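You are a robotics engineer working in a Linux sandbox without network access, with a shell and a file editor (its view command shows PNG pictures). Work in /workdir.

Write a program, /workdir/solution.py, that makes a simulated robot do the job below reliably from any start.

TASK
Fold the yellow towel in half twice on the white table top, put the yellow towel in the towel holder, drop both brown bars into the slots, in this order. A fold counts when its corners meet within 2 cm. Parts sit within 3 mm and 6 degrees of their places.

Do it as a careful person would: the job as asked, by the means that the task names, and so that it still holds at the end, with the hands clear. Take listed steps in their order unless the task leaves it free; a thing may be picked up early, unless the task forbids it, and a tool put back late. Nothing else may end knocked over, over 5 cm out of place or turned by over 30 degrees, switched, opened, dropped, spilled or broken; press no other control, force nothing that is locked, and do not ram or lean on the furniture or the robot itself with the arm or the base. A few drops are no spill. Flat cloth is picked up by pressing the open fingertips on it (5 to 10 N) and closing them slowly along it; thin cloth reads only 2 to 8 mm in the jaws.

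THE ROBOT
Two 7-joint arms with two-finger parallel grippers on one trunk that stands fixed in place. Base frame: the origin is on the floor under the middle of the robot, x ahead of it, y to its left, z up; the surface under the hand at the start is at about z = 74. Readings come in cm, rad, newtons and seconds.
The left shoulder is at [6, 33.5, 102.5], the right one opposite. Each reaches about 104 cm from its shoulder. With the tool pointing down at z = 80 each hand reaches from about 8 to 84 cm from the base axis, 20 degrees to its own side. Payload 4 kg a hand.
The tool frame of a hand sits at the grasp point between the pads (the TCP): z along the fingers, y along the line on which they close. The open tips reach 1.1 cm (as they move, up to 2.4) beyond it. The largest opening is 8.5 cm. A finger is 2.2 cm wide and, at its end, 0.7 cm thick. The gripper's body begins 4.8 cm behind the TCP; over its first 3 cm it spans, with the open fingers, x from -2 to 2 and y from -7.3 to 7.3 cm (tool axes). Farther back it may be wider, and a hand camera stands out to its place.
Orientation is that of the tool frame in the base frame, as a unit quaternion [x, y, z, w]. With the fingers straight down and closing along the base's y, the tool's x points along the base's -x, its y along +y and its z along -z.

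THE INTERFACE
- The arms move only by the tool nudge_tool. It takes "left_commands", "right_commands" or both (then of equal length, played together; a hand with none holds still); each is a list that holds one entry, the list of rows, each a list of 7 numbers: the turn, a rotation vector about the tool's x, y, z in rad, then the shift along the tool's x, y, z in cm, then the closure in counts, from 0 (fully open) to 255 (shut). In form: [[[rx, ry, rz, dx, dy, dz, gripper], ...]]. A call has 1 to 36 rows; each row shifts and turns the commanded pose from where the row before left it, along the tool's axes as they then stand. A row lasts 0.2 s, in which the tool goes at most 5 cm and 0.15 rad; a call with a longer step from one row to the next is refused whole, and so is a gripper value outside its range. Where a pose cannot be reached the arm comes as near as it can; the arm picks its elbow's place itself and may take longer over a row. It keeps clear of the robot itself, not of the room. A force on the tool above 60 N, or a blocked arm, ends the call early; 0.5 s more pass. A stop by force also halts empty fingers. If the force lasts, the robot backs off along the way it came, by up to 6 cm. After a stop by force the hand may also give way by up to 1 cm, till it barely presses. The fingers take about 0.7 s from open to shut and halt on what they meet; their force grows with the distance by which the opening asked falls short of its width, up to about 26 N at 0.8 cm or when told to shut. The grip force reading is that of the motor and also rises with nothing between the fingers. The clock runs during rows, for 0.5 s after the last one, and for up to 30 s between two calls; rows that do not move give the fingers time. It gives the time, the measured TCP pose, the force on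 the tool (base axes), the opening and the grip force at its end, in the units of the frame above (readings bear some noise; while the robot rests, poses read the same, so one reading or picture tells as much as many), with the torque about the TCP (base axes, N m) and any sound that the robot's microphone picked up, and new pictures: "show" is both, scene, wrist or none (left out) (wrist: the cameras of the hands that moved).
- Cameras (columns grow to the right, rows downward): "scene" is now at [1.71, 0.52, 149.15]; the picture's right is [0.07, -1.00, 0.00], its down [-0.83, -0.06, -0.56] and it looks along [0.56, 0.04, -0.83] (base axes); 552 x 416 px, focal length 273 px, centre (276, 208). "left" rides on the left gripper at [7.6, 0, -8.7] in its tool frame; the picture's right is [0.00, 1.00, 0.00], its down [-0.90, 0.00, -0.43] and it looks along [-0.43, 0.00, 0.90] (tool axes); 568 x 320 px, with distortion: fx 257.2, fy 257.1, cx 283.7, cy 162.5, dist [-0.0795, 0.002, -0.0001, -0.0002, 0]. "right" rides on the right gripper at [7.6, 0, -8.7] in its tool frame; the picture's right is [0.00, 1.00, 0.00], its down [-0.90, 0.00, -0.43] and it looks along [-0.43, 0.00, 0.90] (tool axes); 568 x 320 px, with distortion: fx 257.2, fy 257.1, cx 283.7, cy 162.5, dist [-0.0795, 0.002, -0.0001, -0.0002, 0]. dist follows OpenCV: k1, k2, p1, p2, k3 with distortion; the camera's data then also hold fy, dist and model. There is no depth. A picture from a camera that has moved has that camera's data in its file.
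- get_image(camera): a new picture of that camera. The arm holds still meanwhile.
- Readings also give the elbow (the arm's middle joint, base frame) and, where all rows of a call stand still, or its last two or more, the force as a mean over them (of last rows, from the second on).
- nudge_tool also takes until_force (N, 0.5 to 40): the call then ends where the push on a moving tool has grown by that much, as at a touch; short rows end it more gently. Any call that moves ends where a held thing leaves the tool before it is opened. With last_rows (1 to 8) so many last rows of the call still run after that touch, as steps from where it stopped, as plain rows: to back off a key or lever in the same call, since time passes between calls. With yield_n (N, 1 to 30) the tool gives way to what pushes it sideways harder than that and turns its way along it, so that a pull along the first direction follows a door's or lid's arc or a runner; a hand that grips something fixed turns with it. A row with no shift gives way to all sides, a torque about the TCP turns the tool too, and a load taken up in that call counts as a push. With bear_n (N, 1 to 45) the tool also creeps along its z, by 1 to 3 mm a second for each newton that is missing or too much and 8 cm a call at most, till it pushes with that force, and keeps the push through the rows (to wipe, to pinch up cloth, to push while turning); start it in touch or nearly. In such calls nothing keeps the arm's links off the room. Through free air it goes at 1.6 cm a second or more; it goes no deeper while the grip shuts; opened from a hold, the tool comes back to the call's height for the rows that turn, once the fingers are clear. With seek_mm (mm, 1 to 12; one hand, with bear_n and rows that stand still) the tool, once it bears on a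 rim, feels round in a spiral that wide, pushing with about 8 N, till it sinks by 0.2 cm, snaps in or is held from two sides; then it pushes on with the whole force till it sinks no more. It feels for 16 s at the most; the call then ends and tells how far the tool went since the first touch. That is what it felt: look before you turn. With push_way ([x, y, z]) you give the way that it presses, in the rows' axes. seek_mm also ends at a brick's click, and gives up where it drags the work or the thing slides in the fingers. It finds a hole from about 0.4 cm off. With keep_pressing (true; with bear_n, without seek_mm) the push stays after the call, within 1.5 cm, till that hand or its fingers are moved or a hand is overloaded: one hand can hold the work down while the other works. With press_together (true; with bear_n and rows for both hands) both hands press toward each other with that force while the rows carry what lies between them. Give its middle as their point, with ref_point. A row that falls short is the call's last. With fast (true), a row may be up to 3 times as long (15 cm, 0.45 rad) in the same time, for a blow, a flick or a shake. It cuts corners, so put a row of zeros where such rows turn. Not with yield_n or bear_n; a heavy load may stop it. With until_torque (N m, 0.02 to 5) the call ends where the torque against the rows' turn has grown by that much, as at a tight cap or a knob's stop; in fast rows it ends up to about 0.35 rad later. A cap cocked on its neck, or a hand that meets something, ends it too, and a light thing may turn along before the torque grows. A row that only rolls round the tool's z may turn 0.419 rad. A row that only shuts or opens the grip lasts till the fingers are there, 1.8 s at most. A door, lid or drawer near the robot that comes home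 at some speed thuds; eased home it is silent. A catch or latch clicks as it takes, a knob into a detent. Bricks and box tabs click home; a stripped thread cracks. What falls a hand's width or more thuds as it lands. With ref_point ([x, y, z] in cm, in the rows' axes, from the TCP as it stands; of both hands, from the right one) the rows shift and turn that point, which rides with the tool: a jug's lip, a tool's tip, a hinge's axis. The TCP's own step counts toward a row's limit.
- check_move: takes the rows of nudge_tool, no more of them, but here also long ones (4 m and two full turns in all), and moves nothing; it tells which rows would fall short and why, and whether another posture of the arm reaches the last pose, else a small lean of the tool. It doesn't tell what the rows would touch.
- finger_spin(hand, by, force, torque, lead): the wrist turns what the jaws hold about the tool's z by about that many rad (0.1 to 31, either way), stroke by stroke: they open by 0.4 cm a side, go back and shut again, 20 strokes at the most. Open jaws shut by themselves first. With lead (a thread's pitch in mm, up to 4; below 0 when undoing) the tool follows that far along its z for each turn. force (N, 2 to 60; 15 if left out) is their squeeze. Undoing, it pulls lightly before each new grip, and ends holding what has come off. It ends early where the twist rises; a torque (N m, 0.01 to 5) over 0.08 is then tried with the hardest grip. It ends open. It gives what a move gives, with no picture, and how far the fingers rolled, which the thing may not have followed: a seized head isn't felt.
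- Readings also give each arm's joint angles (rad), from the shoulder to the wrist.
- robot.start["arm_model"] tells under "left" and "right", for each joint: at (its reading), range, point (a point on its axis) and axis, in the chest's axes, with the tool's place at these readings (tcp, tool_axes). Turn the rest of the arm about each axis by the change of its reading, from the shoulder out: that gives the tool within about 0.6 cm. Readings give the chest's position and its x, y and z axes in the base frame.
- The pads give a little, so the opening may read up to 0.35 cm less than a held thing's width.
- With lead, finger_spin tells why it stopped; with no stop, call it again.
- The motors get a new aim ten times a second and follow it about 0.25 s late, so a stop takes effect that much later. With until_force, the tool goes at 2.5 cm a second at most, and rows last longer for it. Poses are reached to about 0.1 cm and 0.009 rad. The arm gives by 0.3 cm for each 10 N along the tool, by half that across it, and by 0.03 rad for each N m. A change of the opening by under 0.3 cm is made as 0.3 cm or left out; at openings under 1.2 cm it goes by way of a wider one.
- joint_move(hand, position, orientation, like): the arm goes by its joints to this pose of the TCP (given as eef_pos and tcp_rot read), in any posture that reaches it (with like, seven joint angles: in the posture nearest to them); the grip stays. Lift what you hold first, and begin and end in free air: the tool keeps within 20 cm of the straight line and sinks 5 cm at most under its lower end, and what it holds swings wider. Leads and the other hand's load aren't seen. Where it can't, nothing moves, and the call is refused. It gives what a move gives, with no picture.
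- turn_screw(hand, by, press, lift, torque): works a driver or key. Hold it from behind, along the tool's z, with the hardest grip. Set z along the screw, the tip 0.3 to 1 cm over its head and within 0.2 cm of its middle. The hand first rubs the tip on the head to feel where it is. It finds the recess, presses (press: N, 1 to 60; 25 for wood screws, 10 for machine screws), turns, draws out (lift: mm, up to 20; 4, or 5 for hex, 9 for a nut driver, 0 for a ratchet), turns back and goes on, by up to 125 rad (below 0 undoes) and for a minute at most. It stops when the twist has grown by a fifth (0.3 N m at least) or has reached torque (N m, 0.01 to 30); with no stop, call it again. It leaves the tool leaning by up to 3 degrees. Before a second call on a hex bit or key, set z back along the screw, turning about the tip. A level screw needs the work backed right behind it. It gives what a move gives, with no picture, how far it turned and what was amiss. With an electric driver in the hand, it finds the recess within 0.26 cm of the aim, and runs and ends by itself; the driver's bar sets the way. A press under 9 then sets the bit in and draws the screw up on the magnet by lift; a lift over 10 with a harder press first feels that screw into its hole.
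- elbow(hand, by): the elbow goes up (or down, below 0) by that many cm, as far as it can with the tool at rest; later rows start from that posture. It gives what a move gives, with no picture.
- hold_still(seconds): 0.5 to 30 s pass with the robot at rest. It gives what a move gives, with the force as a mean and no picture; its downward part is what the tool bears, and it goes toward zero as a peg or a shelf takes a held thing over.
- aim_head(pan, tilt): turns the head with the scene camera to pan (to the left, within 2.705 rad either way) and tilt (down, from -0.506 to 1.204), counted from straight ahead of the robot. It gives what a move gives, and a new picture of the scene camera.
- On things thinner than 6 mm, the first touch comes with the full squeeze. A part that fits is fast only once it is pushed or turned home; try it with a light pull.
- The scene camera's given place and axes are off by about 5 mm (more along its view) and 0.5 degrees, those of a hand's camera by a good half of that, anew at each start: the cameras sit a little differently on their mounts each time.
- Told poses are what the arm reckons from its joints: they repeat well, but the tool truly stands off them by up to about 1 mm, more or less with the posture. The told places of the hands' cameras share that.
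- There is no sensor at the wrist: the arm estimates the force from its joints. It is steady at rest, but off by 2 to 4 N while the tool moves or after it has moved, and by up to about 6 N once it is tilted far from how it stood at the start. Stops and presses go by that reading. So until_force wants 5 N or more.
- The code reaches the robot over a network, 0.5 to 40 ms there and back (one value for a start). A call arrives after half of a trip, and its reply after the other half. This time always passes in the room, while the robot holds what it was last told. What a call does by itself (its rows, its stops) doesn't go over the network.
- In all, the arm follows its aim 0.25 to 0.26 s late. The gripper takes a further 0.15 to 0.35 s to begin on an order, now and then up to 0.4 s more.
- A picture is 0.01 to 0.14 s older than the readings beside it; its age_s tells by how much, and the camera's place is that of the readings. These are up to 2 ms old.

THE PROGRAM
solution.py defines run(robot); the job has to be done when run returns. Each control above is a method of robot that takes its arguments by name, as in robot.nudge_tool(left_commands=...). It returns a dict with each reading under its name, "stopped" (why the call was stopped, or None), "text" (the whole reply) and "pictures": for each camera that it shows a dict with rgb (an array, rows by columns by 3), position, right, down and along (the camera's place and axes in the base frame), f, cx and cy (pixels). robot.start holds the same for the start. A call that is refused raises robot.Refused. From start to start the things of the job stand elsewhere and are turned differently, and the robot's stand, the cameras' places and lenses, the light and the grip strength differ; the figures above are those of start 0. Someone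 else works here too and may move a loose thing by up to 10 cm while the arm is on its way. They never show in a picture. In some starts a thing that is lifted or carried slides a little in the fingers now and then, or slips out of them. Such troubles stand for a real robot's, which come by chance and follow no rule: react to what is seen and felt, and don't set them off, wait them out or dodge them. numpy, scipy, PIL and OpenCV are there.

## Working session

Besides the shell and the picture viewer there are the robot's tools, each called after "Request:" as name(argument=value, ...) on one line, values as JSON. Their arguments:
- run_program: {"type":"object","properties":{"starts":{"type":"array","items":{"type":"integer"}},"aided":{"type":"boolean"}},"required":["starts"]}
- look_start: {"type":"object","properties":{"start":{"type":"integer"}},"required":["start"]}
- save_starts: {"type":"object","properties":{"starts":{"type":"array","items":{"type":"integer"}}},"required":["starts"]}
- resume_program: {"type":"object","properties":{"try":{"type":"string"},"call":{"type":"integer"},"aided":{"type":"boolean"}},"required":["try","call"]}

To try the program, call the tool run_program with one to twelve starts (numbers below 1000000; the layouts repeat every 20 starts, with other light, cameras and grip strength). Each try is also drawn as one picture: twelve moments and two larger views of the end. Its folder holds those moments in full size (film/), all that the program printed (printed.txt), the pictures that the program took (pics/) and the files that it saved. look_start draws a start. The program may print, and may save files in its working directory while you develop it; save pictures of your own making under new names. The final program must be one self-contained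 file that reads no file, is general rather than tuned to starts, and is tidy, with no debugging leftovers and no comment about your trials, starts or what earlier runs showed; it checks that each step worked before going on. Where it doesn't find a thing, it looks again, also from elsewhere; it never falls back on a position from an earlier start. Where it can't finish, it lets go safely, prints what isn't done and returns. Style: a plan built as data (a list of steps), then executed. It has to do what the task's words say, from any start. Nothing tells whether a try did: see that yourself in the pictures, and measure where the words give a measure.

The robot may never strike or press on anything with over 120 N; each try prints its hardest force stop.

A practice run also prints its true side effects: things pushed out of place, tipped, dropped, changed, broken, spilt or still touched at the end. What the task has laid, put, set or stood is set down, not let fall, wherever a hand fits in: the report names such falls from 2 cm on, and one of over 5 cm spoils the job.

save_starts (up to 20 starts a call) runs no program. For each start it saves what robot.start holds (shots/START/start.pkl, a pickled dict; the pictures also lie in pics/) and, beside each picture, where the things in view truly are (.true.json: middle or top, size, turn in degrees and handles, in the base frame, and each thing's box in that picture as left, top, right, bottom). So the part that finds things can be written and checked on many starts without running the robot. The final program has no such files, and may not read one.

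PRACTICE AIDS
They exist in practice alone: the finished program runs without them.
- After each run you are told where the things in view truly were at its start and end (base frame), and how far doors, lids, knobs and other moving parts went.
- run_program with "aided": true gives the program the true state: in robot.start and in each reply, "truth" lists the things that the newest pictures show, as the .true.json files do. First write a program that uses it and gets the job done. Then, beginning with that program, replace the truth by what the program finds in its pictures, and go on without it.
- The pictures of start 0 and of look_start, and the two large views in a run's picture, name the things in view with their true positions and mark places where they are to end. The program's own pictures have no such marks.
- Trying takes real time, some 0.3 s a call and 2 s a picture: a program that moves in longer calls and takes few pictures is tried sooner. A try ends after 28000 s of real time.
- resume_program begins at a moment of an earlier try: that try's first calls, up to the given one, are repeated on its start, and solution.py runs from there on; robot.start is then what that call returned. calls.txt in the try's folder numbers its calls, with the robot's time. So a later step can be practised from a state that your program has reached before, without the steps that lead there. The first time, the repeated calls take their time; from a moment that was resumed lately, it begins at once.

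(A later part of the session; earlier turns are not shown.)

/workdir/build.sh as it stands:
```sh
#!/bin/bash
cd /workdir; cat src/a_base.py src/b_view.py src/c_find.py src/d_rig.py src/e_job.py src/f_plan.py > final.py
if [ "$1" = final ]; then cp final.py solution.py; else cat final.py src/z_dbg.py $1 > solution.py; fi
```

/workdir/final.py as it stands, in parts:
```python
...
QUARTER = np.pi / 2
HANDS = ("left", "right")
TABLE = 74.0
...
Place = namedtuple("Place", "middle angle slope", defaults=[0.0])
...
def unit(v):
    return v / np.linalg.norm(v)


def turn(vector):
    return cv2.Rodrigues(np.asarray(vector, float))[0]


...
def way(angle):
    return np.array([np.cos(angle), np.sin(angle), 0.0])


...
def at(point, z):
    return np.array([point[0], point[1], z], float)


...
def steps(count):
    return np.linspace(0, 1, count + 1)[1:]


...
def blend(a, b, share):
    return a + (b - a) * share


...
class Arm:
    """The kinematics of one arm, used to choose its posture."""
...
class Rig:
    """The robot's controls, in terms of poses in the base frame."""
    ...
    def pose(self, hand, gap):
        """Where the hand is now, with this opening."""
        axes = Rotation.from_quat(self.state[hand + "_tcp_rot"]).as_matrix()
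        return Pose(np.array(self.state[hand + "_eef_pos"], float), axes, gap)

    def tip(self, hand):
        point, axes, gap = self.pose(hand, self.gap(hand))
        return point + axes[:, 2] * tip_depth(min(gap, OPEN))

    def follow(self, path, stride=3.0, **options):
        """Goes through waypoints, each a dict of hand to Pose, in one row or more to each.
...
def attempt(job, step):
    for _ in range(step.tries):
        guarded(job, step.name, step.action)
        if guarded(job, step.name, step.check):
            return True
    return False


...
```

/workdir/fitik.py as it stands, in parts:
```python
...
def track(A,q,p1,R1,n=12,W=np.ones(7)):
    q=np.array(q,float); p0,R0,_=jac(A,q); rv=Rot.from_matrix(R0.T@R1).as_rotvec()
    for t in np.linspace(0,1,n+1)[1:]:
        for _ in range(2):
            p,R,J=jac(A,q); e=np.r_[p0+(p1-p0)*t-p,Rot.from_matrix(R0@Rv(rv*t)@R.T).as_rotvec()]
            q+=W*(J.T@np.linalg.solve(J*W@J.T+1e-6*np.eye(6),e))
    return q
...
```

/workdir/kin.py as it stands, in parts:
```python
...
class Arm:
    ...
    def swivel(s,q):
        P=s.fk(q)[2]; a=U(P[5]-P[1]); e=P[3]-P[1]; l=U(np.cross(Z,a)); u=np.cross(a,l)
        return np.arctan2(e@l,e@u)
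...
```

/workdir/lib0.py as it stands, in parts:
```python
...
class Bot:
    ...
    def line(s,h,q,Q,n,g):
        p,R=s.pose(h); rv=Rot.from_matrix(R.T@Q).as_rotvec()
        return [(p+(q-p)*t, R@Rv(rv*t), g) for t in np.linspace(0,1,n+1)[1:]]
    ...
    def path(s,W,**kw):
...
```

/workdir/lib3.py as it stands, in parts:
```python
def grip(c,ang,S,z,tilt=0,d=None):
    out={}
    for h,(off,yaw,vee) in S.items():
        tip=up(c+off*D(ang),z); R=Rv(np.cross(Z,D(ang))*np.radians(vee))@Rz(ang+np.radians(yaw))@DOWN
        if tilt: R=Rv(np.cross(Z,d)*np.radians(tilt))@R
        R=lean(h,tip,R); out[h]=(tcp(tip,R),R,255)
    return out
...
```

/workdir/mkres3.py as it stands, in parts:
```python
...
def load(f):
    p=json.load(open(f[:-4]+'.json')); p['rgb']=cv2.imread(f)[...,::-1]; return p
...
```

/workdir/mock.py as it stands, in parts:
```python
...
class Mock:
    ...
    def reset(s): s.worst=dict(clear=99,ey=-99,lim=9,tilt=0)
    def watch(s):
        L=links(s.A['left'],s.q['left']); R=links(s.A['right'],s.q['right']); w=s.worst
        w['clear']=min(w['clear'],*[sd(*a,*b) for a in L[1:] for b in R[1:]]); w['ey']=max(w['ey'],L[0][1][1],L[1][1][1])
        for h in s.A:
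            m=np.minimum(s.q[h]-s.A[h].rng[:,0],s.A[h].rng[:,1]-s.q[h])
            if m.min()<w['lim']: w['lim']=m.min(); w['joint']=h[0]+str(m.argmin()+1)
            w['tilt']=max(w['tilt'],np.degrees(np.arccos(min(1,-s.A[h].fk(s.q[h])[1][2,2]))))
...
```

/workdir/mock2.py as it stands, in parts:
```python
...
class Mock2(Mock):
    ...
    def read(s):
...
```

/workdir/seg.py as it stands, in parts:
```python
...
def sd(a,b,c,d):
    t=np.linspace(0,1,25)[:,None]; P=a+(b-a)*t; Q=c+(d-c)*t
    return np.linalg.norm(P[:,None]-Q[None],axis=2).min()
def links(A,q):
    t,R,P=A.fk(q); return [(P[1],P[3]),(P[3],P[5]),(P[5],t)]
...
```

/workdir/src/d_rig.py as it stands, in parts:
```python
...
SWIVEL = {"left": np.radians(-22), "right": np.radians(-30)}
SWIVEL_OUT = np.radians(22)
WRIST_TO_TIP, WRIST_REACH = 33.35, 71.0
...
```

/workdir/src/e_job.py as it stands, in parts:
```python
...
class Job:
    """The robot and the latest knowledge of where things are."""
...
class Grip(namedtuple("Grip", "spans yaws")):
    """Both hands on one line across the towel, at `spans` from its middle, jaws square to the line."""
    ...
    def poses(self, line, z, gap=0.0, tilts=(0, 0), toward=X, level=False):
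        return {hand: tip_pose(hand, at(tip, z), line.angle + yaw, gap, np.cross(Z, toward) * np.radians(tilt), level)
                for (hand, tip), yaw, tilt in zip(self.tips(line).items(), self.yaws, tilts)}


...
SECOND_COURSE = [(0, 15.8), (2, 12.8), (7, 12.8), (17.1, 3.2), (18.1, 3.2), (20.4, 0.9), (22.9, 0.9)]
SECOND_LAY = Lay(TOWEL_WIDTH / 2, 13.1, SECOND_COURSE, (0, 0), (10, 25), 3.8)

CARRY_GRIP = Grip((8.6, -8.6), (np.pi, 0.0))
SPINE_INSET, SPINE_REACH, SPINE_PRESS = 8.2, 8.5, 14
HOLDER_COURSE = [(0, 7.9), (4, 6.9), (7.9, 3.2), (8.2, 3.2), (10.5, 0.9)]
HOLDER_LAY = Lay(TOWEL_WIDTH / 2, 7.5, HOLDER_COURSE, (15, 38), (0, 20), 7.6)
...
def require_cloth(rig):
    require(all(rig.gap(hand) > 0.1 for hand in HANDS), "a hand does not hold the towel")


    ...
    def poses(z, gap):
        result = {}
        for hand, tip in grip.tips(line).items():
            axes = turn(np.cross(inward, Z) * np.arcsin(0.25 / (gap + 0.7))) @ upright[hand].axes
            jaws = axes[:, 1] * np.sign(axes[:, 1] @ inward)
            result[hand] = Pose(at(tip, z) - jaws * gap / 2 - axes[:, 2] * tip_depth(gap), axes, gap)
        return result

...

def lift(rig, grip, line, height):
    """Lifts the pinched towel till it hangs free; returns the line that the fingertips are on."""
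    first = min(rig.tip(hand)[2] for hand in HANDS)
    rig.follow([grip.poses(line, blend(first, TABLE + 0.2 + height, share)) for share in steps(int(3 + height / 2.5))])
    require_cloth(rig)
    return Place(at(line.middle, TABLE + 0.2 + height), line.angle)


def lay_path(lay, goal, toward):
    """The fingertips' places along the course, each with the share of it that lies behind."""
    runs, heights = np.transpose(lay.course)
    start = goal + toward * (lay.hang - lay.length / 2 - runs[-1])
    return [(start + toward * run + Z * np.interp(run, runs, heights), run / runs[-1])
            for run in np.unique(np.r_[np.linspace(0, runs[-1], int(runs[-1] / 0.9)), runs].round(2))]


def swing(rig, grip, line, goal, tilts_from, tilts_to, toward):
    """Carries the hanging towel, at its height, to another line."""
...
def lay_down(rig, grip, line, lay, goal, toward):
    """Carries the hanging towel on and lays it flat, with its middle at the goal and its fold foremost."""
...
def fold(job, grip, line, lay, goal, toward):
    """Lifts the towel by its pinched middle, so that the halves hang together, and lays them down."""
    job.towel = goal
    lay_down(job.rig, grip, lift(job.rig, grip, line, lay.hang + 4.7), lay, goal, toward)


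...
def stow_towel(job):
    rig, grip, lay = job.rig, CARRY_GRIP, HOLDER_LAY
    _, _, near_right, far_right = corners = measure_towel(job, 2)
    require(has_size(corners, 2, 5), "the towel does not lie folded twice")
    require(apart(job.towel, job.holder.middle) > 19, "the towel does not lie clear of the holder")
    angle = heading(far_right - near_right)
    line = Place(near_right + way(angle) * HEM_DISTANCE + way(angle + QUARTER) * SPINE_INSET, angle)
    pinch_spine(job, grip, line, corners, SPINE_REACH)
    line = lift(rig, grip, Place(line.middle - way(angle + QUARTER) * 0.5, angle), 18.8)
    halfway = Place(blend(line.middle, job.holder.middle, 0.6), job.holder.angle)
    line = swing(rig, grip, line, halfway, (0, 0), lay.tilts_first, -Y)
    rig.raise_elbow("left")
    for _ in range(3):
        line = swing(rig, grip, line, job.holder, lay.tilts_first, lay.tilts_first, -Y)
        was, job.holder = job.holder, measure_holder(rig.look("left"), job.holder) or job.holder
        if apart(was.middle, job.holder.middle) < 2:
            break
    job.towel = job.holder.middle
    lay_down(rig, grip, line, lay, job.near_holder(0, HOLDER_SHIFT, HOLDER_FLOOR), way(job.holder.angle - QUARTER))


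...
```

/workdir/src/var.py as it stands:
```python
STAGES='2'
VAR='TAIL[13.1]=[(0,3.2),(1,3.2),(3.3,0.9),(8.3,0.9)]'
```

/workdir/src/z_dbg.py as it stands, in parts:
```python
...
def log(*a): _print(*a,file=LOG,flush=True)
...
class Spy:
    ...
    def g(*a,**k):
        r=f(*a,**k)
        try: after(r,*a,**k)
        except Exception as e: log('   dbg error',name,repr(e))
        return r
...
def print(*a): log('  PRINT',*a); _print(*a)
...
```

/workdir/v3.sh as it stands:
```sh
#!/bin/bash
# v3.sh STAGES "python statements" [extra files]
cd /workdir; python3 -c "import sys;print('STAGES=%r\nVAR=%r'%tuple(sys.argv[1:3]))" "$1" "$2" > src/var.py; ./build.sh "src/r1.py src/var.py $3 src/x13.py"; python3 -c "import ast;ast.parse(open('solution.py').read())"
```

```bash
cd /workdir && cat seg.py | head -60; cat > t32.py <<'E'
import pickle,sys,glob,numpy as np
from seg import Arm,sd,links
for d in sorted(glob.glob('runs/%s_*'%sys.argv[1])):
    n=int(d.split('start')[1]); H=pickle.load(open(d+'/hist.pkl','rb'))
    st=pickle.load(open(f'shots/{n%20}/start.pkl','rb')); A={h:Arm(st['arm_model'][h]) for h in('left','right')}
    best={}
    for h in H:
        r=h['r']
        if 'left_joint angles' not in r: continue
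        L=links(A['left'],np.array(r['left_joint angles'])); R=links(A['right'],np.array(r['right_joint angles']))
        c=min((round(sd(*a,*b),1),i,j) for i,a in enumerate(L) for j,b in enumerate(R))
        k=h['tag'][-10:]
        if k not in best or c<best[k][0]: best[k]=(c,h['n'])
    print(n,{k:(float(v[0][0]),v[0][1],v[0][2],v[1]) for k,v in best.items() if v[0][0]<22})
E
python3 t32.py 081
```

```text
from fitik import *
def sd(a,b,c,d):
    t=np.linspace(0,1,25)[:,None]; P=a+(b-a)*t; Q=c+(d-c)*t
    return np.linalg.norm(P[:,None]-Q[None],axis=2).min()
def links(A,q):
    t,R,P=A.fk(q); return [(P[1],P[3]),(P[3],P[5]),(P[5],t)]
if __name__=='__main__':
  for run,ss in(('011',(1,5,10,12,19)),):
   for s in ss:
    h=pickle.load(open(f'runs/{run}_start{s}/hist.pkl','rb')); st=pickle.load(open(f'shots/{s}/start.pkl','rb'))
    A={k:Arm(st['arm_model'][k]) for k in('left','right')}
    for (t0,a),(t1,b) in zip(h,h[1:]):
        if not any(k in t1 for k in('lift','over')) or 'F1' in t1: continue
        q0,q1=a['left_joint angles'],b['left_joint angles']; p1,R1,_=A['left'].fk(q1)
        ex=np.degrees(A['left'].swivel(q1)-A['left'].swivel(track(A['left'],q0,p1,R1)))
        L=links(A['left'],q1); R=links(A['right'],b['right_joint angles'])
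        print(s,t1,'ex %.0f sw %.0f rsw %.0f'%(ex,np.degrees(A['left'].swivel(q1)),np.degrees(A['right'].swivel(b['right_joint angles']))),'fore-fore %.1f fore-hand %.1f hand-hand %.1f'%(sd(*L[1],*R[1]),sd(*L[1],*R[2]),sd(*L[2],*R[2])))
  print(np.round(A['left'].pt,1),np.round(A['left'].ax,2))
110 {'the holder': (11.9, 1, 1, 83), 'el in half': (18.7, 1, 1, 25), 'half again': (11.0, 1, 1, 61)}
111 {'the holder': (10.6, 1, 1, 83), 'el in half': (14.7, 1, 1, 25), 'half again': (8.9, 1, 1, 61)}
112 {'the holder': (10.5, 1, 1, 83), 'el in half': (13.3, 1, 2, 33), 'half again': (10.6, 1, 1, 59), ' its slots': (19.9, 2, 1, 191)}
113 {'the holder': (11.8, 1, 1, 83), 'el in half': (13.1, 1, 1, 25), 'half again': (10.5, 1, 1, 61)}
114 {'the holder': (11.9, 1, 1, 83), 'el in half': (12.2, 1, 2, 33), 'half again': (9.7, 1, 1, 61)}
115 {'the holder': (11.0, 1, 1, 83), 'el in half': (13.2, 1, 2, 33), 'half again': (11.1, 1, 1, 61), ' its slots': (18.3, 2, 1, 168)}
116 {'the holder': (11.5, 1, 1, 83), 'el in half': (18.3, 1, 1, 33), 'half again': (9.6, 1, 1, 61)}
117 {'the holder': (11.5, 1, 1, 87), 'el in half': (19.7, 1, 2, 37), 'half again': (9.5, 1, 1, 65)}
118 {'the holder': (12.5, 1, 1, 87), 'el in half': (18.6, 1, 1, 37), 'half again': (10.7, 1, 1, 65), ' its slots': (15.9, 2, 1, 121)}
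119 {'the holder': (10.8, 1, 1, 83), 'el in half': (17.8, 1, 1, 25), 'half again': (9.5, 1, 1, 61)}
120 {'el in half': (11.8, 1, 1, 25), 'half again': (10.0, 1, 1, 59)}
125 {'the holder': (11.0, 1, 1, 83), 'el in half': (15.2, 1, 2, 33), 'half again': (10.9, 1, 1, 61), ' its slots': (18.3, 2, 1, 113)}
```

```bash
cd /workdir && cat > t33.py <<'E'
import pickle,sys,glob,numpy as np
from seg import Arm,sd,links
np.set_printoptions(precision=1,suppress=True,linewidth=200)
for a in sys.argv[1:]:
    run,rest=a.split('_'); n,calls=rest.split(':'); n=int(n)
    H=pickle.load(open(f'runs/{run}_start{n}/hist.pkl','rb'))
    st=pickle.load(open(f'shots/{n%20}/start.pkl','rb')); A={h:Arm(st['arm_model'][h]) for h in('left','right')}
    for h in H:
        r=h['r']
        if str(h['n']) not in calls.split(','): continue
        L=links(A['left'],np.array(r['left_joint angles'])); R=links(A['right'],np.array(r['right_joint angles']))
        print(n,h['n'],'L',L[1][0],L[1][1],L[2][1],'R',R[1][0],R[1][1],R[2][1],np.array([sd(*a,*b) for a in L[1:] for b in R[1:]]),'sw %.0f %.0f'%tuple(np.degrees(A[k].swivel(np.array(r[k+'_joint angles']))) for k in A))
E
python3 t33.py 081_120:49,52,55,57,59,61 081_111:49,52,55,57,59,61 081_119:49,59,61; grep -l "would meet" runs/*/log.txt | head -20; grep -h "would meet" runs/*/log.txt | cut -c1-160 | tail
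```

```text
120 49 L [ 40.7  22.2 123.7] [ 66.2   5.  117.2] [66.2  4.9 86.3] R [ 37.  -22.2 128.8] [ 48.3   4.8 117.2] [48.2  4.8 86.3] [10.6 10.6 17.9 17.9] sw 20 -35
120 52 L [ 42.6  22.1 120.1] [ 66.3   5.1 108.2] [66.3  5.1 77.3] R [ 39.5 -20.4 124.7] [ 48.1   4.9 108.1] [47.9  4.9 77.1] [12.2 12.2 18.2 18.2] sw 20 -34
120 55 L [ 42.7  22.  120. ] [ 66.1   5.  107.6] [66.5  4.9 76.6] R [ 39.6 -20.2 124.4] [ 48.2   5.  107.6] [48.2  5.  76.6] [12.  12.  17.9 17.9] sw 20 -34
120 57 L [ 42.5  22.  120.3] [ 66.3   5.1 108.7] [66.   5.2 77.8] R [ 39.1 -20.6 125.3] [ 47.9   4.8 109. ] [47.9  4.8 78. ] [12.1 12.1 18.4 18.1] sw 20 -34
120 59 L [ 39.9  22.2 125. ] [ 66.2   5.1 125.3] [66.2  5.1 94.3] R [ 34.7 -22.9 131.6] [ 48.1   4.9 125.3] [48.   4.8 94.4] [10.  10.  18.1 18.1] sw 23 -35
120 61 L [ 39.4  25.8 127. ] [ 66.1   9.3 125.3] [66.1  9.3 94.3] R [ 34.9 -19.9 130.1] [ 47.9   8.3 125.2] [48.   8.2 94.3] [10.5 10.5 18.3 18.1] sw 24 -35
111 49 L [ 38.5  24.7 127.9] [ 61.    5.5 117.2] [61.1  5.6 86.2] R [ 35.7 -22.3 130.3] [ 42.7   5.4 117.3] [42.7  5.4 86.3] [12.8 12.8 18.3 18.3] sw 22 -36
111 52 L [ 41.   23.5 123.9] [ 61.3   5.3 108.2] [61.1  5.4 77.2] R [ 38.2 -19.7 126.1] [ 42.8   5.7 108.1] [42.9  5.7 77.2] [14.  14.  18.5 18.2] sw 21 -35
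111 55 L [ 41.2  23.5 123.5] [ 61.4   5.6 107.5] [61.4  5.4 76.5] R [ 38.3 -19.5 125.8] [ 42.9   5.6 107.6] [43.   5.7 76.6] [14.1 14.1 18.6 18.4] sw 21 -35
111 57 L [ 40.6  23.6 124.5] [ 61.    5.5 108.8] [60.9  5.6 77.9] R [ 38.  -20.2 126.6] [ 42.9   5.4 109.1] [42.8  5.5 78.1] [13.8 13.8 18.1 18.1] sw 20 -35
111 59 L [ 36.3  24.5 130.5] [ 60.9   5.7 125.3] [61.   5.5 94.3] R [ 33.4 -23.1 132.9] [ 43.    5.8 125.2] [42.9  5.7 94.3] [11.  11.  17.9 17.9] sw 20 -35
111 61 L [ 33.6  34.7 134.2] [ 61.1  22.4 125.3] [61.1 22.5 94.3] R [ 31.8  -7.1 123.3] [ 43.   22.2 125.3] [43.1 22.4 94.4] [ 8.9  8.9 18.1 18.1] sw 19 -40
119 49 L [ 38.9  20.5 125.6] [ 61.2   0.1 117.1] [61.   0.1 86.1] R [ 35.3 -26.3 132. ] [ 42.9   0.3 117. ] [42.7  0.2 86.1] [12.8 12.8 18.3 18.2] sw 22 -35
119 59 L [ 37.   20.  127.8] [ 61.1  -0.1 125.4] [61.   0.1 94.4] R [ 32.4 -27.7 134.8] [ 43.    0.3 125.4] [42.9  0.3 94.4] [11.3 11.3 18.  18. ] sw 20 -34
119 61 L [ 34.3  31.7 133.6] [ 61.   17.5 125.2] [61.  17.4 94.2] R [ 33.3 -12.4 127.1] [ 42.9  17.5 125.4] [43.  17.5 94.4] [ 9.5  9.5 18.1 18. ] sw 18 -39
runs/009_start19/log.txt
runs/011_start3/log.txt
runs/012_start0/log.txt
runs/012_start1/log.txt
runs/012_start10/log.txt
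runs/012_start11/log.txt
runs/012_start12/log.txt
runs/012_start14/log.txt
runs/012_start15/log.txt
runs/012_start19/log.txt
runs/012_start3/log.txt
runs/012_start5/log.txt
runs/012_start6/log.txt
runs/013_start0/log.txt
runs/029_start22/log.txt
runs/048_start0/log.txt
runs/071_start101/log.txt
runs/081_start120/log.txt
     right hand out of reach, approached as far as the arm can: row 12 (row 12: the arm would meet the other arm; short by 1.2 cm and 0.0 rad)
   #360 left hand out of reach, approached as far as the arm can: row 1 (row 1: the arm would meet the other arm; short by 1.8 cm and 0.0 rad)
   #365 right hand out of reach, approached as far as the arm can: row 2 (row 2: the arm would meet the other arm; short by 1.3 cm and 0.0 rad)
   #368 right hand out of reach, approached as far as the arm can: row 1 (row 1: the arm would meet the other arm; short by 2.0 cm and 0.0 rad)
   #386 left hand out of reach, approached as far as the arm can: row 1 (row 1: the arm would meet the other arm; short by 1.8 cm and 0.0 rad)
   #394 right hand out of reach, approached as far as the arm can: row 1 (row 1: the arm would meet the other arm; short by 1.7 cm and 0.0 rad)
   #24 right hand out of reach, approached as far as the arm can: row 14 (row 14: the arm would meet the other arm; short by 0.5 cm and 0.0 rad)
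(180, 0, 0, 0, 1.3) [10.4,1.4,-0.0] stopped in row 15 (right hand): the force on the tool changed by as much as was asked (hand on the other arm); the commanded
   #160 left hand out of reach, approached as far as the arm can: row 1 (row 1: the arm would meet the robot's body; short by 0.6 cm and 0.0 rad)
   #61 right hand out of reach, approached as far as the arm can: row 6 (row 6: the arm would meet the other arm; short by 1.1 cm and 0.0 rad)
```

```bash
cd /workdir && cat t30.py; python3 t30.py 081; cat src/x18.py src/x13.py src/lays.py; cat mkres2.py mkres3.py
```

```text
import sys,pickle,glob,numpy as np
from t14 import tw,tip
def f(v): return '['+' '.join('%4.1f'%x for x in v)+']'
def M(e): return np.linalg.norm(e[:,None]-e[None],axis=2).max()
for run in sys.argv[1:]:
  for d in sorted(glob.glob(f'runs/{run}_start*'),key=lambda d:int(d.split('start')[1])):
    H=pickle.load(open(d+'/hist.pkl','rb')); S=[(h['tag'],tw(h['r']),H[i-1]) for i,h in enumerate(H) if h['pic'] and tw(h['r']) is not None]
    F2=[(c,h) for t,c,h in S if 'again' in t]; T=[(c,h) for t,c,h in S if 'put' in t]
    if not F2: continue
    hang=[(c,h) for c,h in F2 if c[:,2].min()>77]; laid=F2[-1][0]; s=d[5:].replace('start','').ljust(8)
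    if hang: c,h=hang[-1]; s+=' hangz '+f(tip(h['r'],'right')[0][2]-c[:,2])+' g%.2f'%h['r']['right_finger_gap']
    s+=' laid y'+f((laid-laid[0])[[3,2,1],1])+' z'+f(laid[[0,3,2,1],2]-74)+' M%.1f'%M(laid)
    th=[c for c,h in T if c[:,2].min()>80]
    if th: e=T[-1][0]; s+=' Thang z'+f((th[0]-th[0][0])[[3,2,1],2])+' end y'+f((e-e[0])[[3,2,1],1])+' M%.1f'%M(e)
    print(s)
081_110  hangz [13.1 13.0 13.4 13.2] g0.36 laid y[-0.2 -0.3 -1.3] z[ 0.6  0.4  0.3  0.1] M1.4 Thang z[-0.4 -0.5 -0.3] end y[ 0.0 -0.1 -0.3] M0.7
081_111  hangz [13.1 13.2 13.4 13.3] g0.37 laid y[-0.3 -0.4 -1.2] z[ 0.6  0.4  0.2  0.1] M1.3 Thang z[ 0.0 -0.1  1.0] end y[-0.3 -0.2 -1.7] M1.8
081_112  hangz [13.4 13.1 13.4 13.4] g0.39 laid y[-0.2 -0.4 -1.0] z[ 0.6  0.4  0.2  0.1] M1.1 Thang z[-0.1 -0.1 -0.3] end y[-0.2 -0.3 -0.2] M0.8
081_113  hangz [13.4 13.3 13.4 13.3] g0.49 laid y[-0.2 -0.4 -1.0] z[ 0.6  0.4  0.2  0.1] M1.1 Thang z[-0.2 -0.3 -0.5] end y[ 0.0 -0.3 -0.1] M0.5
081_114  hangz [13.1 13.1 13.5 13.6] g0.32 laid y[ 0.2  0.1 -0.8] z[ 0.6  0.4  0.3  0.1] M1.2 Thang z[-0.6 -0.6 -0.6] end y[ 0.2  0.1  0.1] M0.8
081_115  hangz [13.3 13.3 13.4 13.5] g0.43 laid y[-0.1 -0.2 -0.7] z[ 0.6  0.4  0.2  0.1] M0.9 Thang z[-0.1 -0.2 -0.6] end y[-0.1 -0.4 -0.1] M0.6
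081_116  hangz [13.3 13.0 13.2 13.2] g0.43 laid y[-0.2 -0.5 -1.1] z[ 0.6  0.4  0.2  0.1] M1.2 Thang z[-0.1 -0.2 -0.5] end y[-0.1 -0.3 -0.4] M0.7
081_117  hangz [13.2 13.1 13.4 13.4] g0.40 laid y[-0.1 -0.4 -1.1] z[ 0.6  0.4  0.2  0.1] M1.2 Thang z[-0.1 -0.1 -0.2] end y[-0.3 -0.4 -0.3] M0.6
081_118  hangz [13.2 13.1 13.4 13.2] g0.41 laid y[-0.2 -0.3 -1.2] z[ 0.6  0.4  0.2  0.1] M1.3 Thang z[ 0.0 -0.1 -0.2] end y[-0.2 -0.3 -0.3] M0.7
081_119  hangz [13.1 13.1 13.4 13.2] g0.41 laid y[-0.2 -0.3 -1.2] z[ 0.6  0.4  0.3  0.1] M1.3 Thang z[-0.1 -0.2 -0.2] end y[-0.1 -0.3 -0.2] M0.9
081_120  hangz [13.2 13.0 13.3 13.2] g0.38 laid y[-0.5 -1.8 -2.8] z[ 0.1  0.1  0.1  0.1] M2.8
081_125  hangz [13.3 13.2 13.3 13.2] g0.52 laid y[-0.3 -0.4 -1.2] z[ 0.6  0.4  0.2  0.1] M1.3 Thang z[-0.1 -0.2 -0.4] end y[-0.1 -0.2 -0.1] M0.8
def lay_down(rig, grip, line, lay, goal, toward):
    path = lay_path(lay, goal, toward)
    first, last = np.array(lay.tilts_first), np.array(lay.tilts_last)
    line = swing(rig, grip, line, Place(path[0][0], heading(toward) + QUARTER), first, first, toward)
    lead_in = [(blend(line.middle, path[0][0], share), 0) for share in steps(4)]
    rows=[grip.poses(Place(point, line.angle), point[2], tilts=blend(first, last, share ** 2), toward=toward) for point, share in lead_in + path]
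    for i in range(0,len(rows),3):
        rig.follow(rows[i:i+3]); rig.robot.get_image(camera='right'); c,d=spread(); t=rig.tip('right')
        log('   step #%d'%SPY.n,'tip',f2([t[1],t[2]-74],1),'y',f2(c[[0,3,2,1],1],1),'z',f2(c[[0,3,2,1],2]-74,1),'x',f2(c[[0,3,2,1],0]-t[0],1))
    release(rig, lay.release)
def peek(rig,w):
    rig.robot.get_image(camera='right'); c,d=spread(); log('   #%d'%SPY.n,w,f2(c[[3,2,1]]-c[0],1),'top',TR['yellow towel'][0]['top_z'],'g',rig.gap('left'),rig.gap('right'))
_release=release
def release(rig,opening):
    peek(rig,'end'); _release(rig,opening)
def run(robot):
    job,name=resumed(robot); log('VAR',STAGES,VAR); exec(VAR,globals())
    try:
        if '1' in STAGES: TAG[0]='fold'; fold_once(job)
        if '2' in STAGES: TAG[0]='fold again'; fold_twice(job)
        if '3' in STAGES: TAG[0]='put'; stow_towel(job); stowed(job)
        else: measure_towel(job,int(max(STAGES)))
    except (Trouble,robot.Refused) as e: log('trouble',e)
    pickle.dump(HIST,open('hist.pkl','wb')); away(robot)
LAYS={0: [74.6, 19.3, 45.4, -22.1, 58.5, -27.9], 1: [56.6, 17.5, 30.0, -25.7, 51.8, -33.0], 2: [54.6, 19.3, 25.4, -22.1, 54.0, -26.9], 3: [71.4, 27.3, 50.2, -18.8, 55.6, -23.9], 4: [59.7, 14.3, 30.3, -27.1, 41.3, -28.9], 5: [64.7, 24.3, 35.3, -17.1, 42.3, -20.3], 6: [64.6, 19.3, 35.4, -22.1, 43.8, -25.8], 7: [68.9, 9.9, 38.4, -30.7, 57.7, -40.4], 8: [59.6, 14.3, 30.4, -27.1, 45.9, -32.8], 9: [57.6, 16.0, 28.4, -25.6, 38.5, -34.3], 10: [62.6, 11.5, 36.0, -31.7, 46.4, -37.8], 11: [69.6, 19.3, 40.4, -22.1, 62.4, -27.2], 12: [69.7, 24.3, 40.3, -17.1, 62.2, -23.7], 13: [71.3, 14.7, 39.0, -24.5, 43.9, -32.1], 14: [72.2, 17.6, 37.9, -19.8, 47.3, -28.1], 15: [68.4, 27.3, 39.2, -14.1, 49.8, -19.5], 16: [58.2, 20.9, 28.8, -20.4, 53.2, -25.1], 17: [61.2, 22.3, 41.8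, -24.5, 52.3, -28.3], 18: [54.9, 24.1, 21.5, -14.0, 48.7, -23.0], 19: [64.4, 14.3, 38.6, -29.4, 63.5, -36.1]}
def layout(robot):
    T=robot.start['truth']; t=[t for t in T if t['name']=='yellow towel'][0]; k=np.r_[t['own_corners'][0][:2],t['own_corners'][2][:2]]; B=[t['centre'] for t in T if t['name']=='holder bar' and 'centre' in t]
    return min(LAYS,key=lambda s:np.linalg.norm(k-LAYS[s][:4])+0.3*min([apart(b,LAYS[s][4:]) for b in B] or [0]))
# mkres2.py run_start:call ... -> header with resumed(robot) that restores the job's knowledge
import sys,pickle,re,numpy as np
S=pickle.load(open('shots/0/start.pkl','rb')); T={}
for a in sys.argv[1:]:
    name,n=a.split(':'); r,s=name.split('_'); d=f'runs/{r}_start{s}'; H=pickle.load(open(d+'/hist.pkl','rb')); h=H[int(n)-1]; L=open(d+'/log.txt').read()
    mt=re.search(r'mount (\[.*?\]) (\[.*?\])',L); ho=re.findall(r'holder \[.*?\] (\S+) \S+ (\[.*?\])',L)[-1]
    tw=[t for x in H[:int(n)] for t in x['r'].get('truth',[]) if t['name']=='yellow towel' and 'centre' in t][-1]
    T[a]=(list(h['r']['left_eef_pos'])+[h['r']['t']],np.r_[np.radians(eval(mt[1])),eval(mt[2])].round(5).tolist(),eval(ho[1]),float(ho[0]),tw['centre'])
print('ARM=%r\nCHEST=%r\nSTATES=%r'%(S['arm_model'],S['chest position'],T))
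print('''def resumed(robot):
    global SPY
    robot.start.setdefault('arm_model',ARM); robot.start.setdefault('chest position',CHEST)
    SPY=Spy(robot); job=Job(SPY)
    name=min(STATES,key=lambda k:np.linalg.norm(np.array(STATES[k][0][:3])-robot.start['left_eef_pos'])); _,m,h,a,t=STATES[name]
    job.rig.mounts['left']=np.array(m); job.holder=Place(at(h,TABLE),np.radians(a)); job.towel=at(t,TABLE)
    job.bench=at(job.holder.middle+[np.clip(50-h[0],-1.5,7),-30.5,0],TABLE); log(name); return job,name
''')
# mkres3.py run_start:call ... (unaided runs) -> header; job knowledge recomputed from the run's pictures
import sys,pickle,json,glob,numpy as np,cv2
import final as F
def load(f):
    p=json.load(open(f[:-4]+'.json')); p['rgb']=cv2.imread(f)[...,::-1]; return p
def knowledge(d):
    fs=sorted(glob.glob(d+'/pics/*.png')); left=[f for f in fs if 'left' in f and '000_' not in f]
    g=F.spot_holder(F.View(load([f for f in fs if 'scene' in f][1])),(50,25),25) or F.spot_holder(F.View(load(left[0])),(50,30),25)
    g=F.measure_holder(F.View(load(left[0])),g)
    return F.fit_holder([F.View(load(f)) for f in left[1:5]],g,calibrate=True)
if __name__=='__main__':
    S=pickle.load(open('shots/0/start.pkl','rb')); T={}
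    for a in sys.argv[1:]:
        name,n=a.split(':'); r,s=name.split('_'); d=f'runs/{r}_start{s}'; pl,m=knowledge(d)
        t=float(open(d+'/calls.txt').read().split('\n')[int(n)-1].split()[1])
        T[a]=(t,m.round(5).tolist(),pl.middle[:2].round(2).tolist(),round(float(np.degrees(pl.angle)),2))
    print('ARM=%r\nCHEST=%r\nSTATES=%r'%(S['arm_model'],S['chest position'],T))
    print('''def resumed(robot):
    global SPY
    robot.start.setdefault('arm_model',ARM); robot.start.setdefault('chest position',CHEST)
    SPY=Spy(robot); job=Job(SPY)
    name=min(STATES,key=lambda k:abs(STATES[k][0]-robot.start['t'])); _,m,h,a=STATES[name]
    job.rig.mounts['left']=np.array(m); job.holder=Place(at(h,TABLE),np.radians(a))
    job.towel=job.bench=at(job.holder.middle+[np.clip(50-h[0],-1.5,7),-30.5,0],TABLE); log(name); return job,name
''')
```

```bash
cd /workdir && cat > src/x20.py <<'E'
# probe of the robot's own arm-to-arm margin
def _links(job_rig,hand):
    A=job_rig.arms[hand]; q=np.array(job_rig.state[hand+'_joint angles']); axes,shift,P=np.eye(3),np.zeros(3),[]
    for axis,pivot,angle in zip(A.joint_axes,A.pivots,q-A.zero):
        P.append(axes@pivot+shift); j=turn(unit(axis)*angle); shift,axes=axes@(pivot-j@pivot)+shift,axes@j
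    t=np.linspace(0,1,25)[:,None]; return np.vstack([blend(P[3],P[5],t),blend(P[5],axes@A.tcp+shift,t)])
_follow=Rig.follow
def follow2(s,path,*a,**k):
    r=_follow(s,path,*a,**k)
    if len(path[0])==2 and not k:
        L,R=_links(s,'left'),_links(s,'right'); D=np.linalg.norm(L[:,None]-R[None],axis=2); i,j=np.unravel_index(D.argmin(),D.shape)
        if D.min()<13.5:
            d=unit(L[i]-R[j])@s.pose('right',0).axes*0.5
            c=s.robot.r.check_move(right_commands=[[[0,0,0,*d.tolist(),255]]*16])
            import re
            log('   #%d PROBE %.1f'%(SPY.n,D.min()),i,j,c['text'][:200].replace('\n',' | '))
    return r
Rig.follow=follow2
E
sed -i 's/^SPINE_INSET, SPINE_REACH, SPINE_PRESS = 8.2,/SPINE_INSET, SPINE_REACH, SPINE_PRESS = 8.1,/' src/e_job.py
python3 mkres2.py 081_120:43 081_111:43 081_119:43 > src/r1.py; ./v3.sh 23 "pass" src/x20.py; sed -n 43,45p runs/081_start120/calls.txt
```

```text
43 90.4 s hold_still
44 90.5 s get_image
45 91.3 s joint_move
```

Request:
resume_program(try="081_start111", call=43, aided=true)

```text
start 111: the program ran to its end; ended at 205 s after 63 calls; force stops 0; side effects: none; picture: runs/082_start111/film.png
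truly, at the start (base frame, cm): yellow towel middle [55.0, -1.5, 74.1], its own corners [[69.6, 19.3, 74.1], [40.4, 19.3, 74.1], [40.4, -22.1, 74.1], [69.7, -22.4, 74.1]], 99% lying open; white table top top [68.5, -21.5, 74.0], turned 90.0 degrees; towel holder top [54.0, 35.5, 74.8], turned 90.0 degrees; holder bar middle [62.4, -27.2, 75.0], turned -172.0 degrees; holder bar middle [55.7, -37.3, 75.0], turned -10.0 degrees; towel holder middle [54.0, 35.5, 77.0], turned -90.0 degrees; teal mailer left inner wall middle [48.5, -43.8, 74.1], turned to 0.0 degrees (shut 90.0, open 0.0); teal mailer left wall top middle [48.5, -46.7, 74.1], turned to 0.0 degrees (shut 90.0, open 0.0)
truly, at the end (base frame, cm): yellow towel middle [54.0, 34.8, 75.6], its own corners [[44.0, 41.3, 75.8], [44.1, 41.2, 74.9], [44.5, 41.1, 75.1], [44.2, 41.2, 75.2]], 22% lying open; towel holder top [54.0, 35.5, 74.8], turned 90.0 degrees; towel holder middle [54.0, 35.5, 77.0], turned -90.0 degrees; teal mailer right front ear middle [40.6, -71.6, 74.1], turned to -0.0 degrees (shut 90.0, open 0.0)
truly, parts that move: teal mailer left inner wall turns from 90 (shut) to 0 (open) degrees: 0 at the start, 0 to 0 on the way, 0 at the end; teal mailer left wall top turns from 90 (shut) to 0 (open) degrees: 0 at the start, 0 to 0 on the way, 0 at the end; teal mailer front wall turns from 90 (shut) to 0 (open) degrees: 0 at the start, 0 to 0 on the way, 0 at the end; teal mailer left front ear turns from 90 (shut) to 0 (open) degrees: -0 at the start, -0 to -0 on the way, -0 at the end; teal mailer right front ear turns from 90 (shut) to 0 (open) degrees: -0 at the start, -0 to -0 on the way, -0 at the end; teal mailer left outer wall turns from 90 (shut) to 0 (open) degrees: -0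 at the start, -0 to -0 on the way, -0 at the end; teal mailer right outer wall turns from 90 (shut) to 0 (open) degrees: -0 at the start, -0 to -0 on the way, -0 at the end; teal mailer back wall turns from 90 (shut) to 0 (open) degrees: -0 at the start, -0 to -0 on the way, -0 at the end
```

```bash
cd /workdir && cat runs/082_start111/log.txt | cut -c1-300
```

```text
081_111:43
VAR 23 pass
 #4 towel sides [20.2,29.6,20.6,29.6] mid-err [-0.2,0.2] own [[0.3,-0.1,-0.2],[0.4,-29.6,-0.2],[-0.1,-30.0,0.0]] F1 0.4 0.7 M 30.0 top 75.2
   #5 PROBE 12.8 14 24 right hand would fall short: row 10, 11, 12, 13, 14, 15, 16 (row 10: the arm would meet the other arm; short by 0.5 cm and 0.0 rad; no clear posture reaches the last pose from here; it does with the t
   #12 gaps 0.37 0.55 29.3 4.5
   #14 hang [[0.4,0.1,-0.1],[0.5,-26.3,-0.1],[0.1,-26.6,0.1]] gaps 0.37 0.52 28.8 4.5
   #15 PROBE 11.3 13 24 right hand would fall short: row 6, 7, 8, 9, 10, 11, 12, 13, 14, 15, 16 (row 6: the arm would meet the other arm; short by 0.5 cm and 0.0 rad; no clear posture reaches the last pose from here; it does
   #16 hang [[0.3,-0.4,0.1],[0.4,-2.5,-0.1],[0.0,-2.7,0.0]] gaps 0.37 0.52 28.9 4.1
   #17 PROBE 9.0 12 24 right hand would fall short: row 2, 3, 4, 5, 6, 7, 8, 9, 10, 11, 12, 13, 14, 15, 16 (row 2: the arm would meet the other arm; short by 0.5 cm and 0.0 rad; no clear posture reaches the last pose from h
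   #19 end [[0.3,-0.2,-0.2],[0.6,-0.3,-0.4],[0.2,-0.6,-0.5]] top 76.3 g 0.41 0.52
 #27 towel sides [20.5,14.9,21.5,15.0] mid-err [-0.2,0.0] own [[0.4,-0.2,-0.2],[0.6,-0.3,-0.4],[0.2,-0.7,-0.5]] F1 0.5 0.6 M 0.9 top 76.0
   #28 PROBE 12.4 15 24 right hand would fall short: row 8, 9, 10, 11, 12, 13, 14, 15, 16 (row 8: the arm would meet the other arm; short by 0.4 cm and 0.0 rad; no clear posture reaches the last pose from here; it does with 
   #31 PROBE 13.5 16 24 right hand would fall short: row 12, 13, 14, 15, 16 (row 12: the arm would meet the other arm; short by 0.5 cm and 0.0 rad; no clear posture reaches the last pose from here; it does with the tool turn
   #34 PROBE 13.1 15 24 right hand would fall short: row 11, 12, 13, 14, 15, 16 (row 11: the arm would meet the other arm; short by 0.4 cm and 0.0 rad; no clear posture reaches the last pose from here; it does with the tool 
   #35 gaps 0.85 0.78 27.5 28.0
   #36 PROBE 10.7 14 24 right hand would fall short: row 5, 6, 7, 8, 9, 10, 11, 12, 13, 14, 15, 16 (row 5: the arm would meet the other arm; short by 0.5 cm and 0.0 rad; no clear posture reaches the last pose from here; it d
   #37 hang [[0.4,-0.2,-0.1],[0.6,-0.5,-0.1],[0.3,-1.2,-0.4]] gaps 0.78 0.7 25.8 26.0
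   #39 left hand out of reach, approached as far as the arm can: row 1
   #45 end [[0.3,-0.1,-0.5],[0.5,-0.2,-0.6],[0.2,-0.1,-0.8]] top 80.0 g 0.78 0.7
 #51 holder [0.07,0.22] 0.16 -90.0 [54.0,35.5]
 #51 stowed True M 0.9 mid [0.0,-0.7] top 78.2
```

```bash
cd /workdir && cp src/e_job.py src/e_job_081.py && cat > mock3.py <<'E'
"""clearance per call, with the one-row lag"""
import sys,inspect,numpy as np,importlib
from multiprocessing import Pool
from mock2 import Mock2,Rot
from seg import track,sd,links
import final as S
class Mock3(Mock2):
    def nudge_tool(s,left_commands=None,right_commands=None,**kw):
        C={h:c[0] for h,c in(('left',left_commands),('right',right_commands)) if c}
        P={h:s.A[h].fk(s.q[h])[:2] for h in C}; n=len(next(iter(C.values())))
        who='/'.join([f.function for f in inspect.stack()[1:] if f.function in('hover','pinch','pinch_spine','lift','swing','lay_down','release','unpinch')][:1])
        for i in range(n):
            old={h:links(s.A[h],s.q[h]) for h in s.A}
            for h,c in C.items():
                r=np.array(c[i]); p,R=P[h]; P[h]=(p+R@r[3:6],R@Rot.from_rotvec(r[:3]).as_matrix()); s.q[h]=track(s.A[h],s.q[h],*P[h],n=1); s.g[h]=max(0.4,8.5*(1-r[6]/255))
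            new={h:links(s.A[h],s.q[h]) for h in s.A}
            c=min(sd(*a,*b) for L,R in((old['left'],new['right']),(new['left'],old['right'])) for a in L[1:] for b in R[1:])
            k=s.tag+':'+who; s.cl[k]=min(s.cl.get(k,99),c)
            if i==n-1 or i%4==0: s.watch()
        s.t+=0.2*n+0.5; return s.read()
def one(n):
    exec(VAR,S.__dict__)
    M=Mock3(n); M.cl={}; job=S.Job(M); out=[]
    for tag,step in zip(('S','F1','F2','T'),S.PLAN):
        M.tag=tag; M.reset(); ok=S.attempt(job,step); w=M.worst
        if not ok or w['ey']>M.H[0][1]+8 or w['lim']<0.15 or w['tilt']>42: out.append('%s[%s ey%.0f %s:%.2f t%.0f]'%(tag,ok,w['ey']-M.H[0][1],w.get('joint'),w['lim'],w['tilt']))
    return '%d %s '%(n,M.H[0][:2])+' '.join('%s=%.1f'%kv for kv in M.cl.items() if kv[1]<TH)+' '+' '.join(out)
VAR=sys.argv[1]; TH=float(sys.argv[2])
if __name__=='__main__':
    with Pool(4) as p:
        for l in p.imap(one,list(map(int,sys.argv[3:])) or range(20)): print(l,flush=True)
E
nproc; ./build.sh "" ; time OMP_NUM_THREADS=1 python3 mock3.py pass 12.5
```

```text
2
0 [59.  35.5] F1:hover=12.2 F1:pinch=11.8 F1:lift=12.4 F2:hover=10.7 F2:pinch=10.3 F2:lift=9.6 F2:swing=7.1 F2:lay_down=8.2 T:hover=12.3 T:pinch_spine=11.5 T:lift=10.2 T:swing=10.6 T[True ey3 l6:0.45 t43]
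1 [39.  30.5] F2:swing=11.4 F2:lay_down=11.4 
2 [39.  35.5] F2:swing=10.7 F2:lay_down=10.7 
3 [54.  40.5] F2:hover=12.4 F2:pinch=11.7 F2:lift=10.7 F2:swing=8.4 F2:lay_down=9.9 T:lift=11.3 T:swing=11.4 T[True ey1 r4:0.51 t45]
4 [44.  30.5] F2:lift=12.4 F2:swing=10.3 F2:lay_down=10.3 
5 [49.  40.5] F2:lift=11.4 F2:swing=9.0 F2:lay_down=10.0 T:lift=12.0 T:swing=12.1 
6 [49.  35.5] F2:lift=12.0 F2:swing=9.6 F2:lay_down=9.6 
7 [54.  25.5] F2:pinch=12.4 F2:lift=12.0 F2:swing=10.1 F2:lay_down=10.2 T:lift=12.0 
8 [44.  30.5] F2:lift=12.4 F2:swing=10.3 F2:lay_down=10.3 
9 [44.  30.5] F2:lift=12.4 F2:swing=10.3 F2:lay_down=10.3 
10 [49.  25.5] F2:swing=10.9 F2:lay_down=10.9 
11 [54.  35.5] F2:pinch=12.1 F2:lift=11.2 F2:swing=8.8 F2:lay_down=8.8 T:lift=12.0 T:swing=12.0 
12 [54.  40.5] F2:hover=12.4 F2:pinch=11.8 F2:lift=10.7 F2:swing=8.4 F2:lay_down=9.8 T:lift=11.3 T:swing=11.4 T[True ey1 r4:0.51 t45]
13 [49.  30.5] F2:lift=12.4 F2:swing=10.3 F2:lay_down=10.3 
14 [49.  35.5] F1:pinch=12.5 F2:lift=12.0 F2:swing=9.6 F2:lay_down=9.6 T:lift=12.5 
15 [49.  40.5] F2:lift=11.4 F2:swing=9.0 F2:lay_down=10.0 T:lift=12.0 T:swing=12.1 
16 [44.  35.5] F2:lift=12.0 F2:swing=9.6 F2:lay_down=9.6 S[True ey8 l7:0.35 t13]
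17 [44.  35.5] F2:lift=12.0 F2:swing=9.6 F2:lay_down=9.6 T:lift=12.4 
18 [39.  40.5] F2:swing=9.9 F2:lay_down=10.1 
19 [54.  30.5] F2:pinch=12.3 F2:lift=11.7 F2:swing=9.5 F2:lay_down=9.5 T:lift=11.9 T:swing=12.3 
real	0m31.929s
user	1m0.846s
sys	0m1.305s
```

```bash
cd /workdir && python3 - <<'E'
s=open('src/e_job.py').read()
old=s[s.index('def lift(rig'):s.index('def lay_path')]
new='''def lift(rig, grip, line, height, tilts=(0, 0), toward=X):
    """Lifts the pinched towel, the hands tilting as they rise; returns the line that the fingertips are on."""
    first = min(rig.tip(hand)[2] for hand in HANDS)
    rig.follow([grip.poses(line, blend(first, TABLE + 0.2 + height, s), tilts=np.multiply(tilts, s), toward=toward)
                for s in steps(int(3 + height / 2.5))])
    require_cloth(rig)
    return Place(at(line.middle, TABLE + 0.2 + height), line.angle)


'''
s=s.replace(old,new)
s=s.replace('''    lay_down(job.rig, grip, lift(job.rig, grip, line, lay.hang + 4.7), lay, goal, toward)
''','''    line = lift(job.rig, grip, line, lay.hang + 4.7, lay.tilts_first, toward)
    lay_down(job.rig, grip, line, lay, goal, toward)
''')
s=s.replace('''    line = lift(rig, grip, Place(line.middle - way(angle + QUARTER) * 0.5, angle), 18.8)
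''','''    line = lift(rig, grip, Place(line.middle - way(angle + QUARTER) * 0.5, angle), 18.8, CARRY_TILTS, -Y)
''')
s=s.replace("swing(rig, grip, line, halfway, (0, 0), lay.tilts_first, -Y)","swing(rig, grip, line, halfway, CARRY_TILTS, lay.tilts_first, -Y)")
s=s.replace("CARRY_GRIP = Grip((8.6, -8.6), (np.pi, 0.0))\n","CARRY_GRIP = Grip((8.6, -8.6), (np.pi, 0.0))\nCARRY_TILTS = (0, 15)\n")
s=s.replace("SECOND_COURSE, (0, 0), (10, 25)","SECOND_COURSE, (0, 18), (10, 25)")
open('src/e_job.py','w').write(s)
E
./build.sh ""; export OMP_NUM_THREADS=1; python3 mock3.py pass 13 0 3 11 19 7 18 1; python3 mock3.py "SWIVEL_OUT=np.radians(32)" 13  0 3 11 19 7 18 1 16 2; python3 mock3.py "CARRY_TILTS=(15,38)" 13 0 3 11 19 7 18 1
```

```text
0 [59.  35.5] F1:hover=12.2 F1:pinch=11.8 F1:lift=12.4 F2:hover=10.7 F2:pinch=10.3 F2:lift=11.3 T:hover=12.3 T:pinch_spine=11.5 T:lift=10.5 T[True ey3 l6:0.45 t43]
3 [54.  40.5] F2:hover=12.4 F2:pinch=11.7 T:pinch_spine=12.7 T:lift=12.3 T[True ey1 r4:0.52 t45]
11 [54.  35.5] F2:hover=12.6 F2:pinch=12.1 T:pinch_spine=12.9 T:lift=12.3 
19 [54.  30.5] F2:hover=12.7 F2:pinch=12.3 T:lift=12.2 
7 [54.  25.5] F2:hover=12.7 F2:pinch=12.4 T:lift=12.2 
18 [39.  40.5]  
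1 [39.  30.5]  
0 [59.  35.5] F1:hover=12.9 F1:pinch=12.6 F2:hover=11.4 F2:pinch=11.1 F2:lift=12.0 T:hover=12.9 T:pinch_spine=12.2 T:lift=11.2 T[True ey3 l6:0.42 t43]
3 [54.  40.5] F2:pinch=12.7 T[True ey1 r4:0.52 t45]
11 [54.  35.5]  
19 [54.  30.5] T:lift=12.9 
7 [54.  25.5] T:lift=12.8 
18 [39.  40.5]  
1 [39.  30.5]  
16 [44.  35.5]  S[True ey8 l7:0.35 t13]
2 [39.  35.5]  
0 [59.  35.5] F1:hover=12.2 F1:pinch=11.8 F1:lift=12.4 F2:hover=10.7 F2:pinch=10.3 F2:lift=11.3 T:hover=12.3 T:pinch_spine=11.5 T:lift=11.0 T[True ey3 l6:0.35 t43]
3 [54.  40.5] F2:hover=12.4 F2:pinch=11.7 T:pinch_spine=12.7 T:lift=12.7 T[True ey1 l6:0.42 t45]
11 [54.  35.5] F2:hover=12.6 F2:pinch=12.1 T:pinch_spine=13.0 T:lift=12.7 
19 [54.  30.5] F2:hover=12.7 F2:pinch=12.3 T:lift=12.6 
7 [54.  25.5] F2:hover=12.6 F2:pinch=12.4 T:lift=12.7 
18 [39.  40.5]  
1 [39.  30.5]  
```

```bash
cd /workdir && sed -i 's/^SWIVEL_OUT = np.radians(22)/SWIVEL_OUT = np.radians(30)/' src/d_rig.py && ./build.sh "" && sed -i 's/^    M=Mock3(n); M.cl={};/    M=Mock3(n%100); sh=np.array([[0,0,0],[0,5,0],[0,-10,0],[0,-5,0]][n\/\/100]); M.H[0]=M.H[0]+sh; M.tw=M.tw+sh; M.cl={};/' mock3.py && export OMP_NUM_THREADS=1; python3 mock3.py pass 12.5 $(seq 0 19) 100 200 301 202
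```

```text
0 [59.  35.5] F1:pinch=12.4 F2:hover=11.3 F2:pinch=11.0 F2:lift=11.9 T:pinch_spine=12.1 T:lift=11.1 T[True ey3 l6:0.43 t43]
1 [39.  30.5]  
2 [39.  35.5]  
3 [54.  40.5]  T[True ey1 r4:0.52 t45]
4 [44.  30.5]  
5 [49.  40.5]  
6 [49.  35.5]  
7 [54.  25.5]  
8 [44.  30.5]  
9 [44.  30.5]  
10 [49.  25.5]  
11 [54.  35.5]  
12 [54.  40.5]  T[True ey1 r4:0.52 t45]
13 [49.  30.5]  
14 [49.  35.5]  
15 [49.  40.5]  
16 [44.  35.5]  S[True ey8 l7:0.35 t13]
17 [44.  35.5]  
18 [39.  40.5]  
19 [54.  30.5]  
100 [59.  40.5] F2:hover=11.2 F2:pinch=10.7 F2:lift=11.9 T:pinch_spine=11.9 T:lift=11.0 T[True ey0 l6:0.48 t50]
200 [59.  25.5] F1:hover=10.6 F1:pinch=9.6 F1:lift=10.4 F2:hover=10.1 F2:pinch=9.9 F2:lift=10.8 T:hover=11.8 S[True ey9 l7:0.35 t8] T[False ey49 l4:-592.07 t156]
301 [39.  25.5]  S[True ey10 l4:0.38 t10] T[True ey8 r7:0.41 t38]
202 [39.  25.5]  S[True ey11 l4:0.38 t9] T[True ey8 r7:0.41 t38]
put the towel in the holder: a hand fell short of its pose
put the towel in the holder: a hand fell short of its pose
put the towel in the holder: a hand fell short of its pose
```

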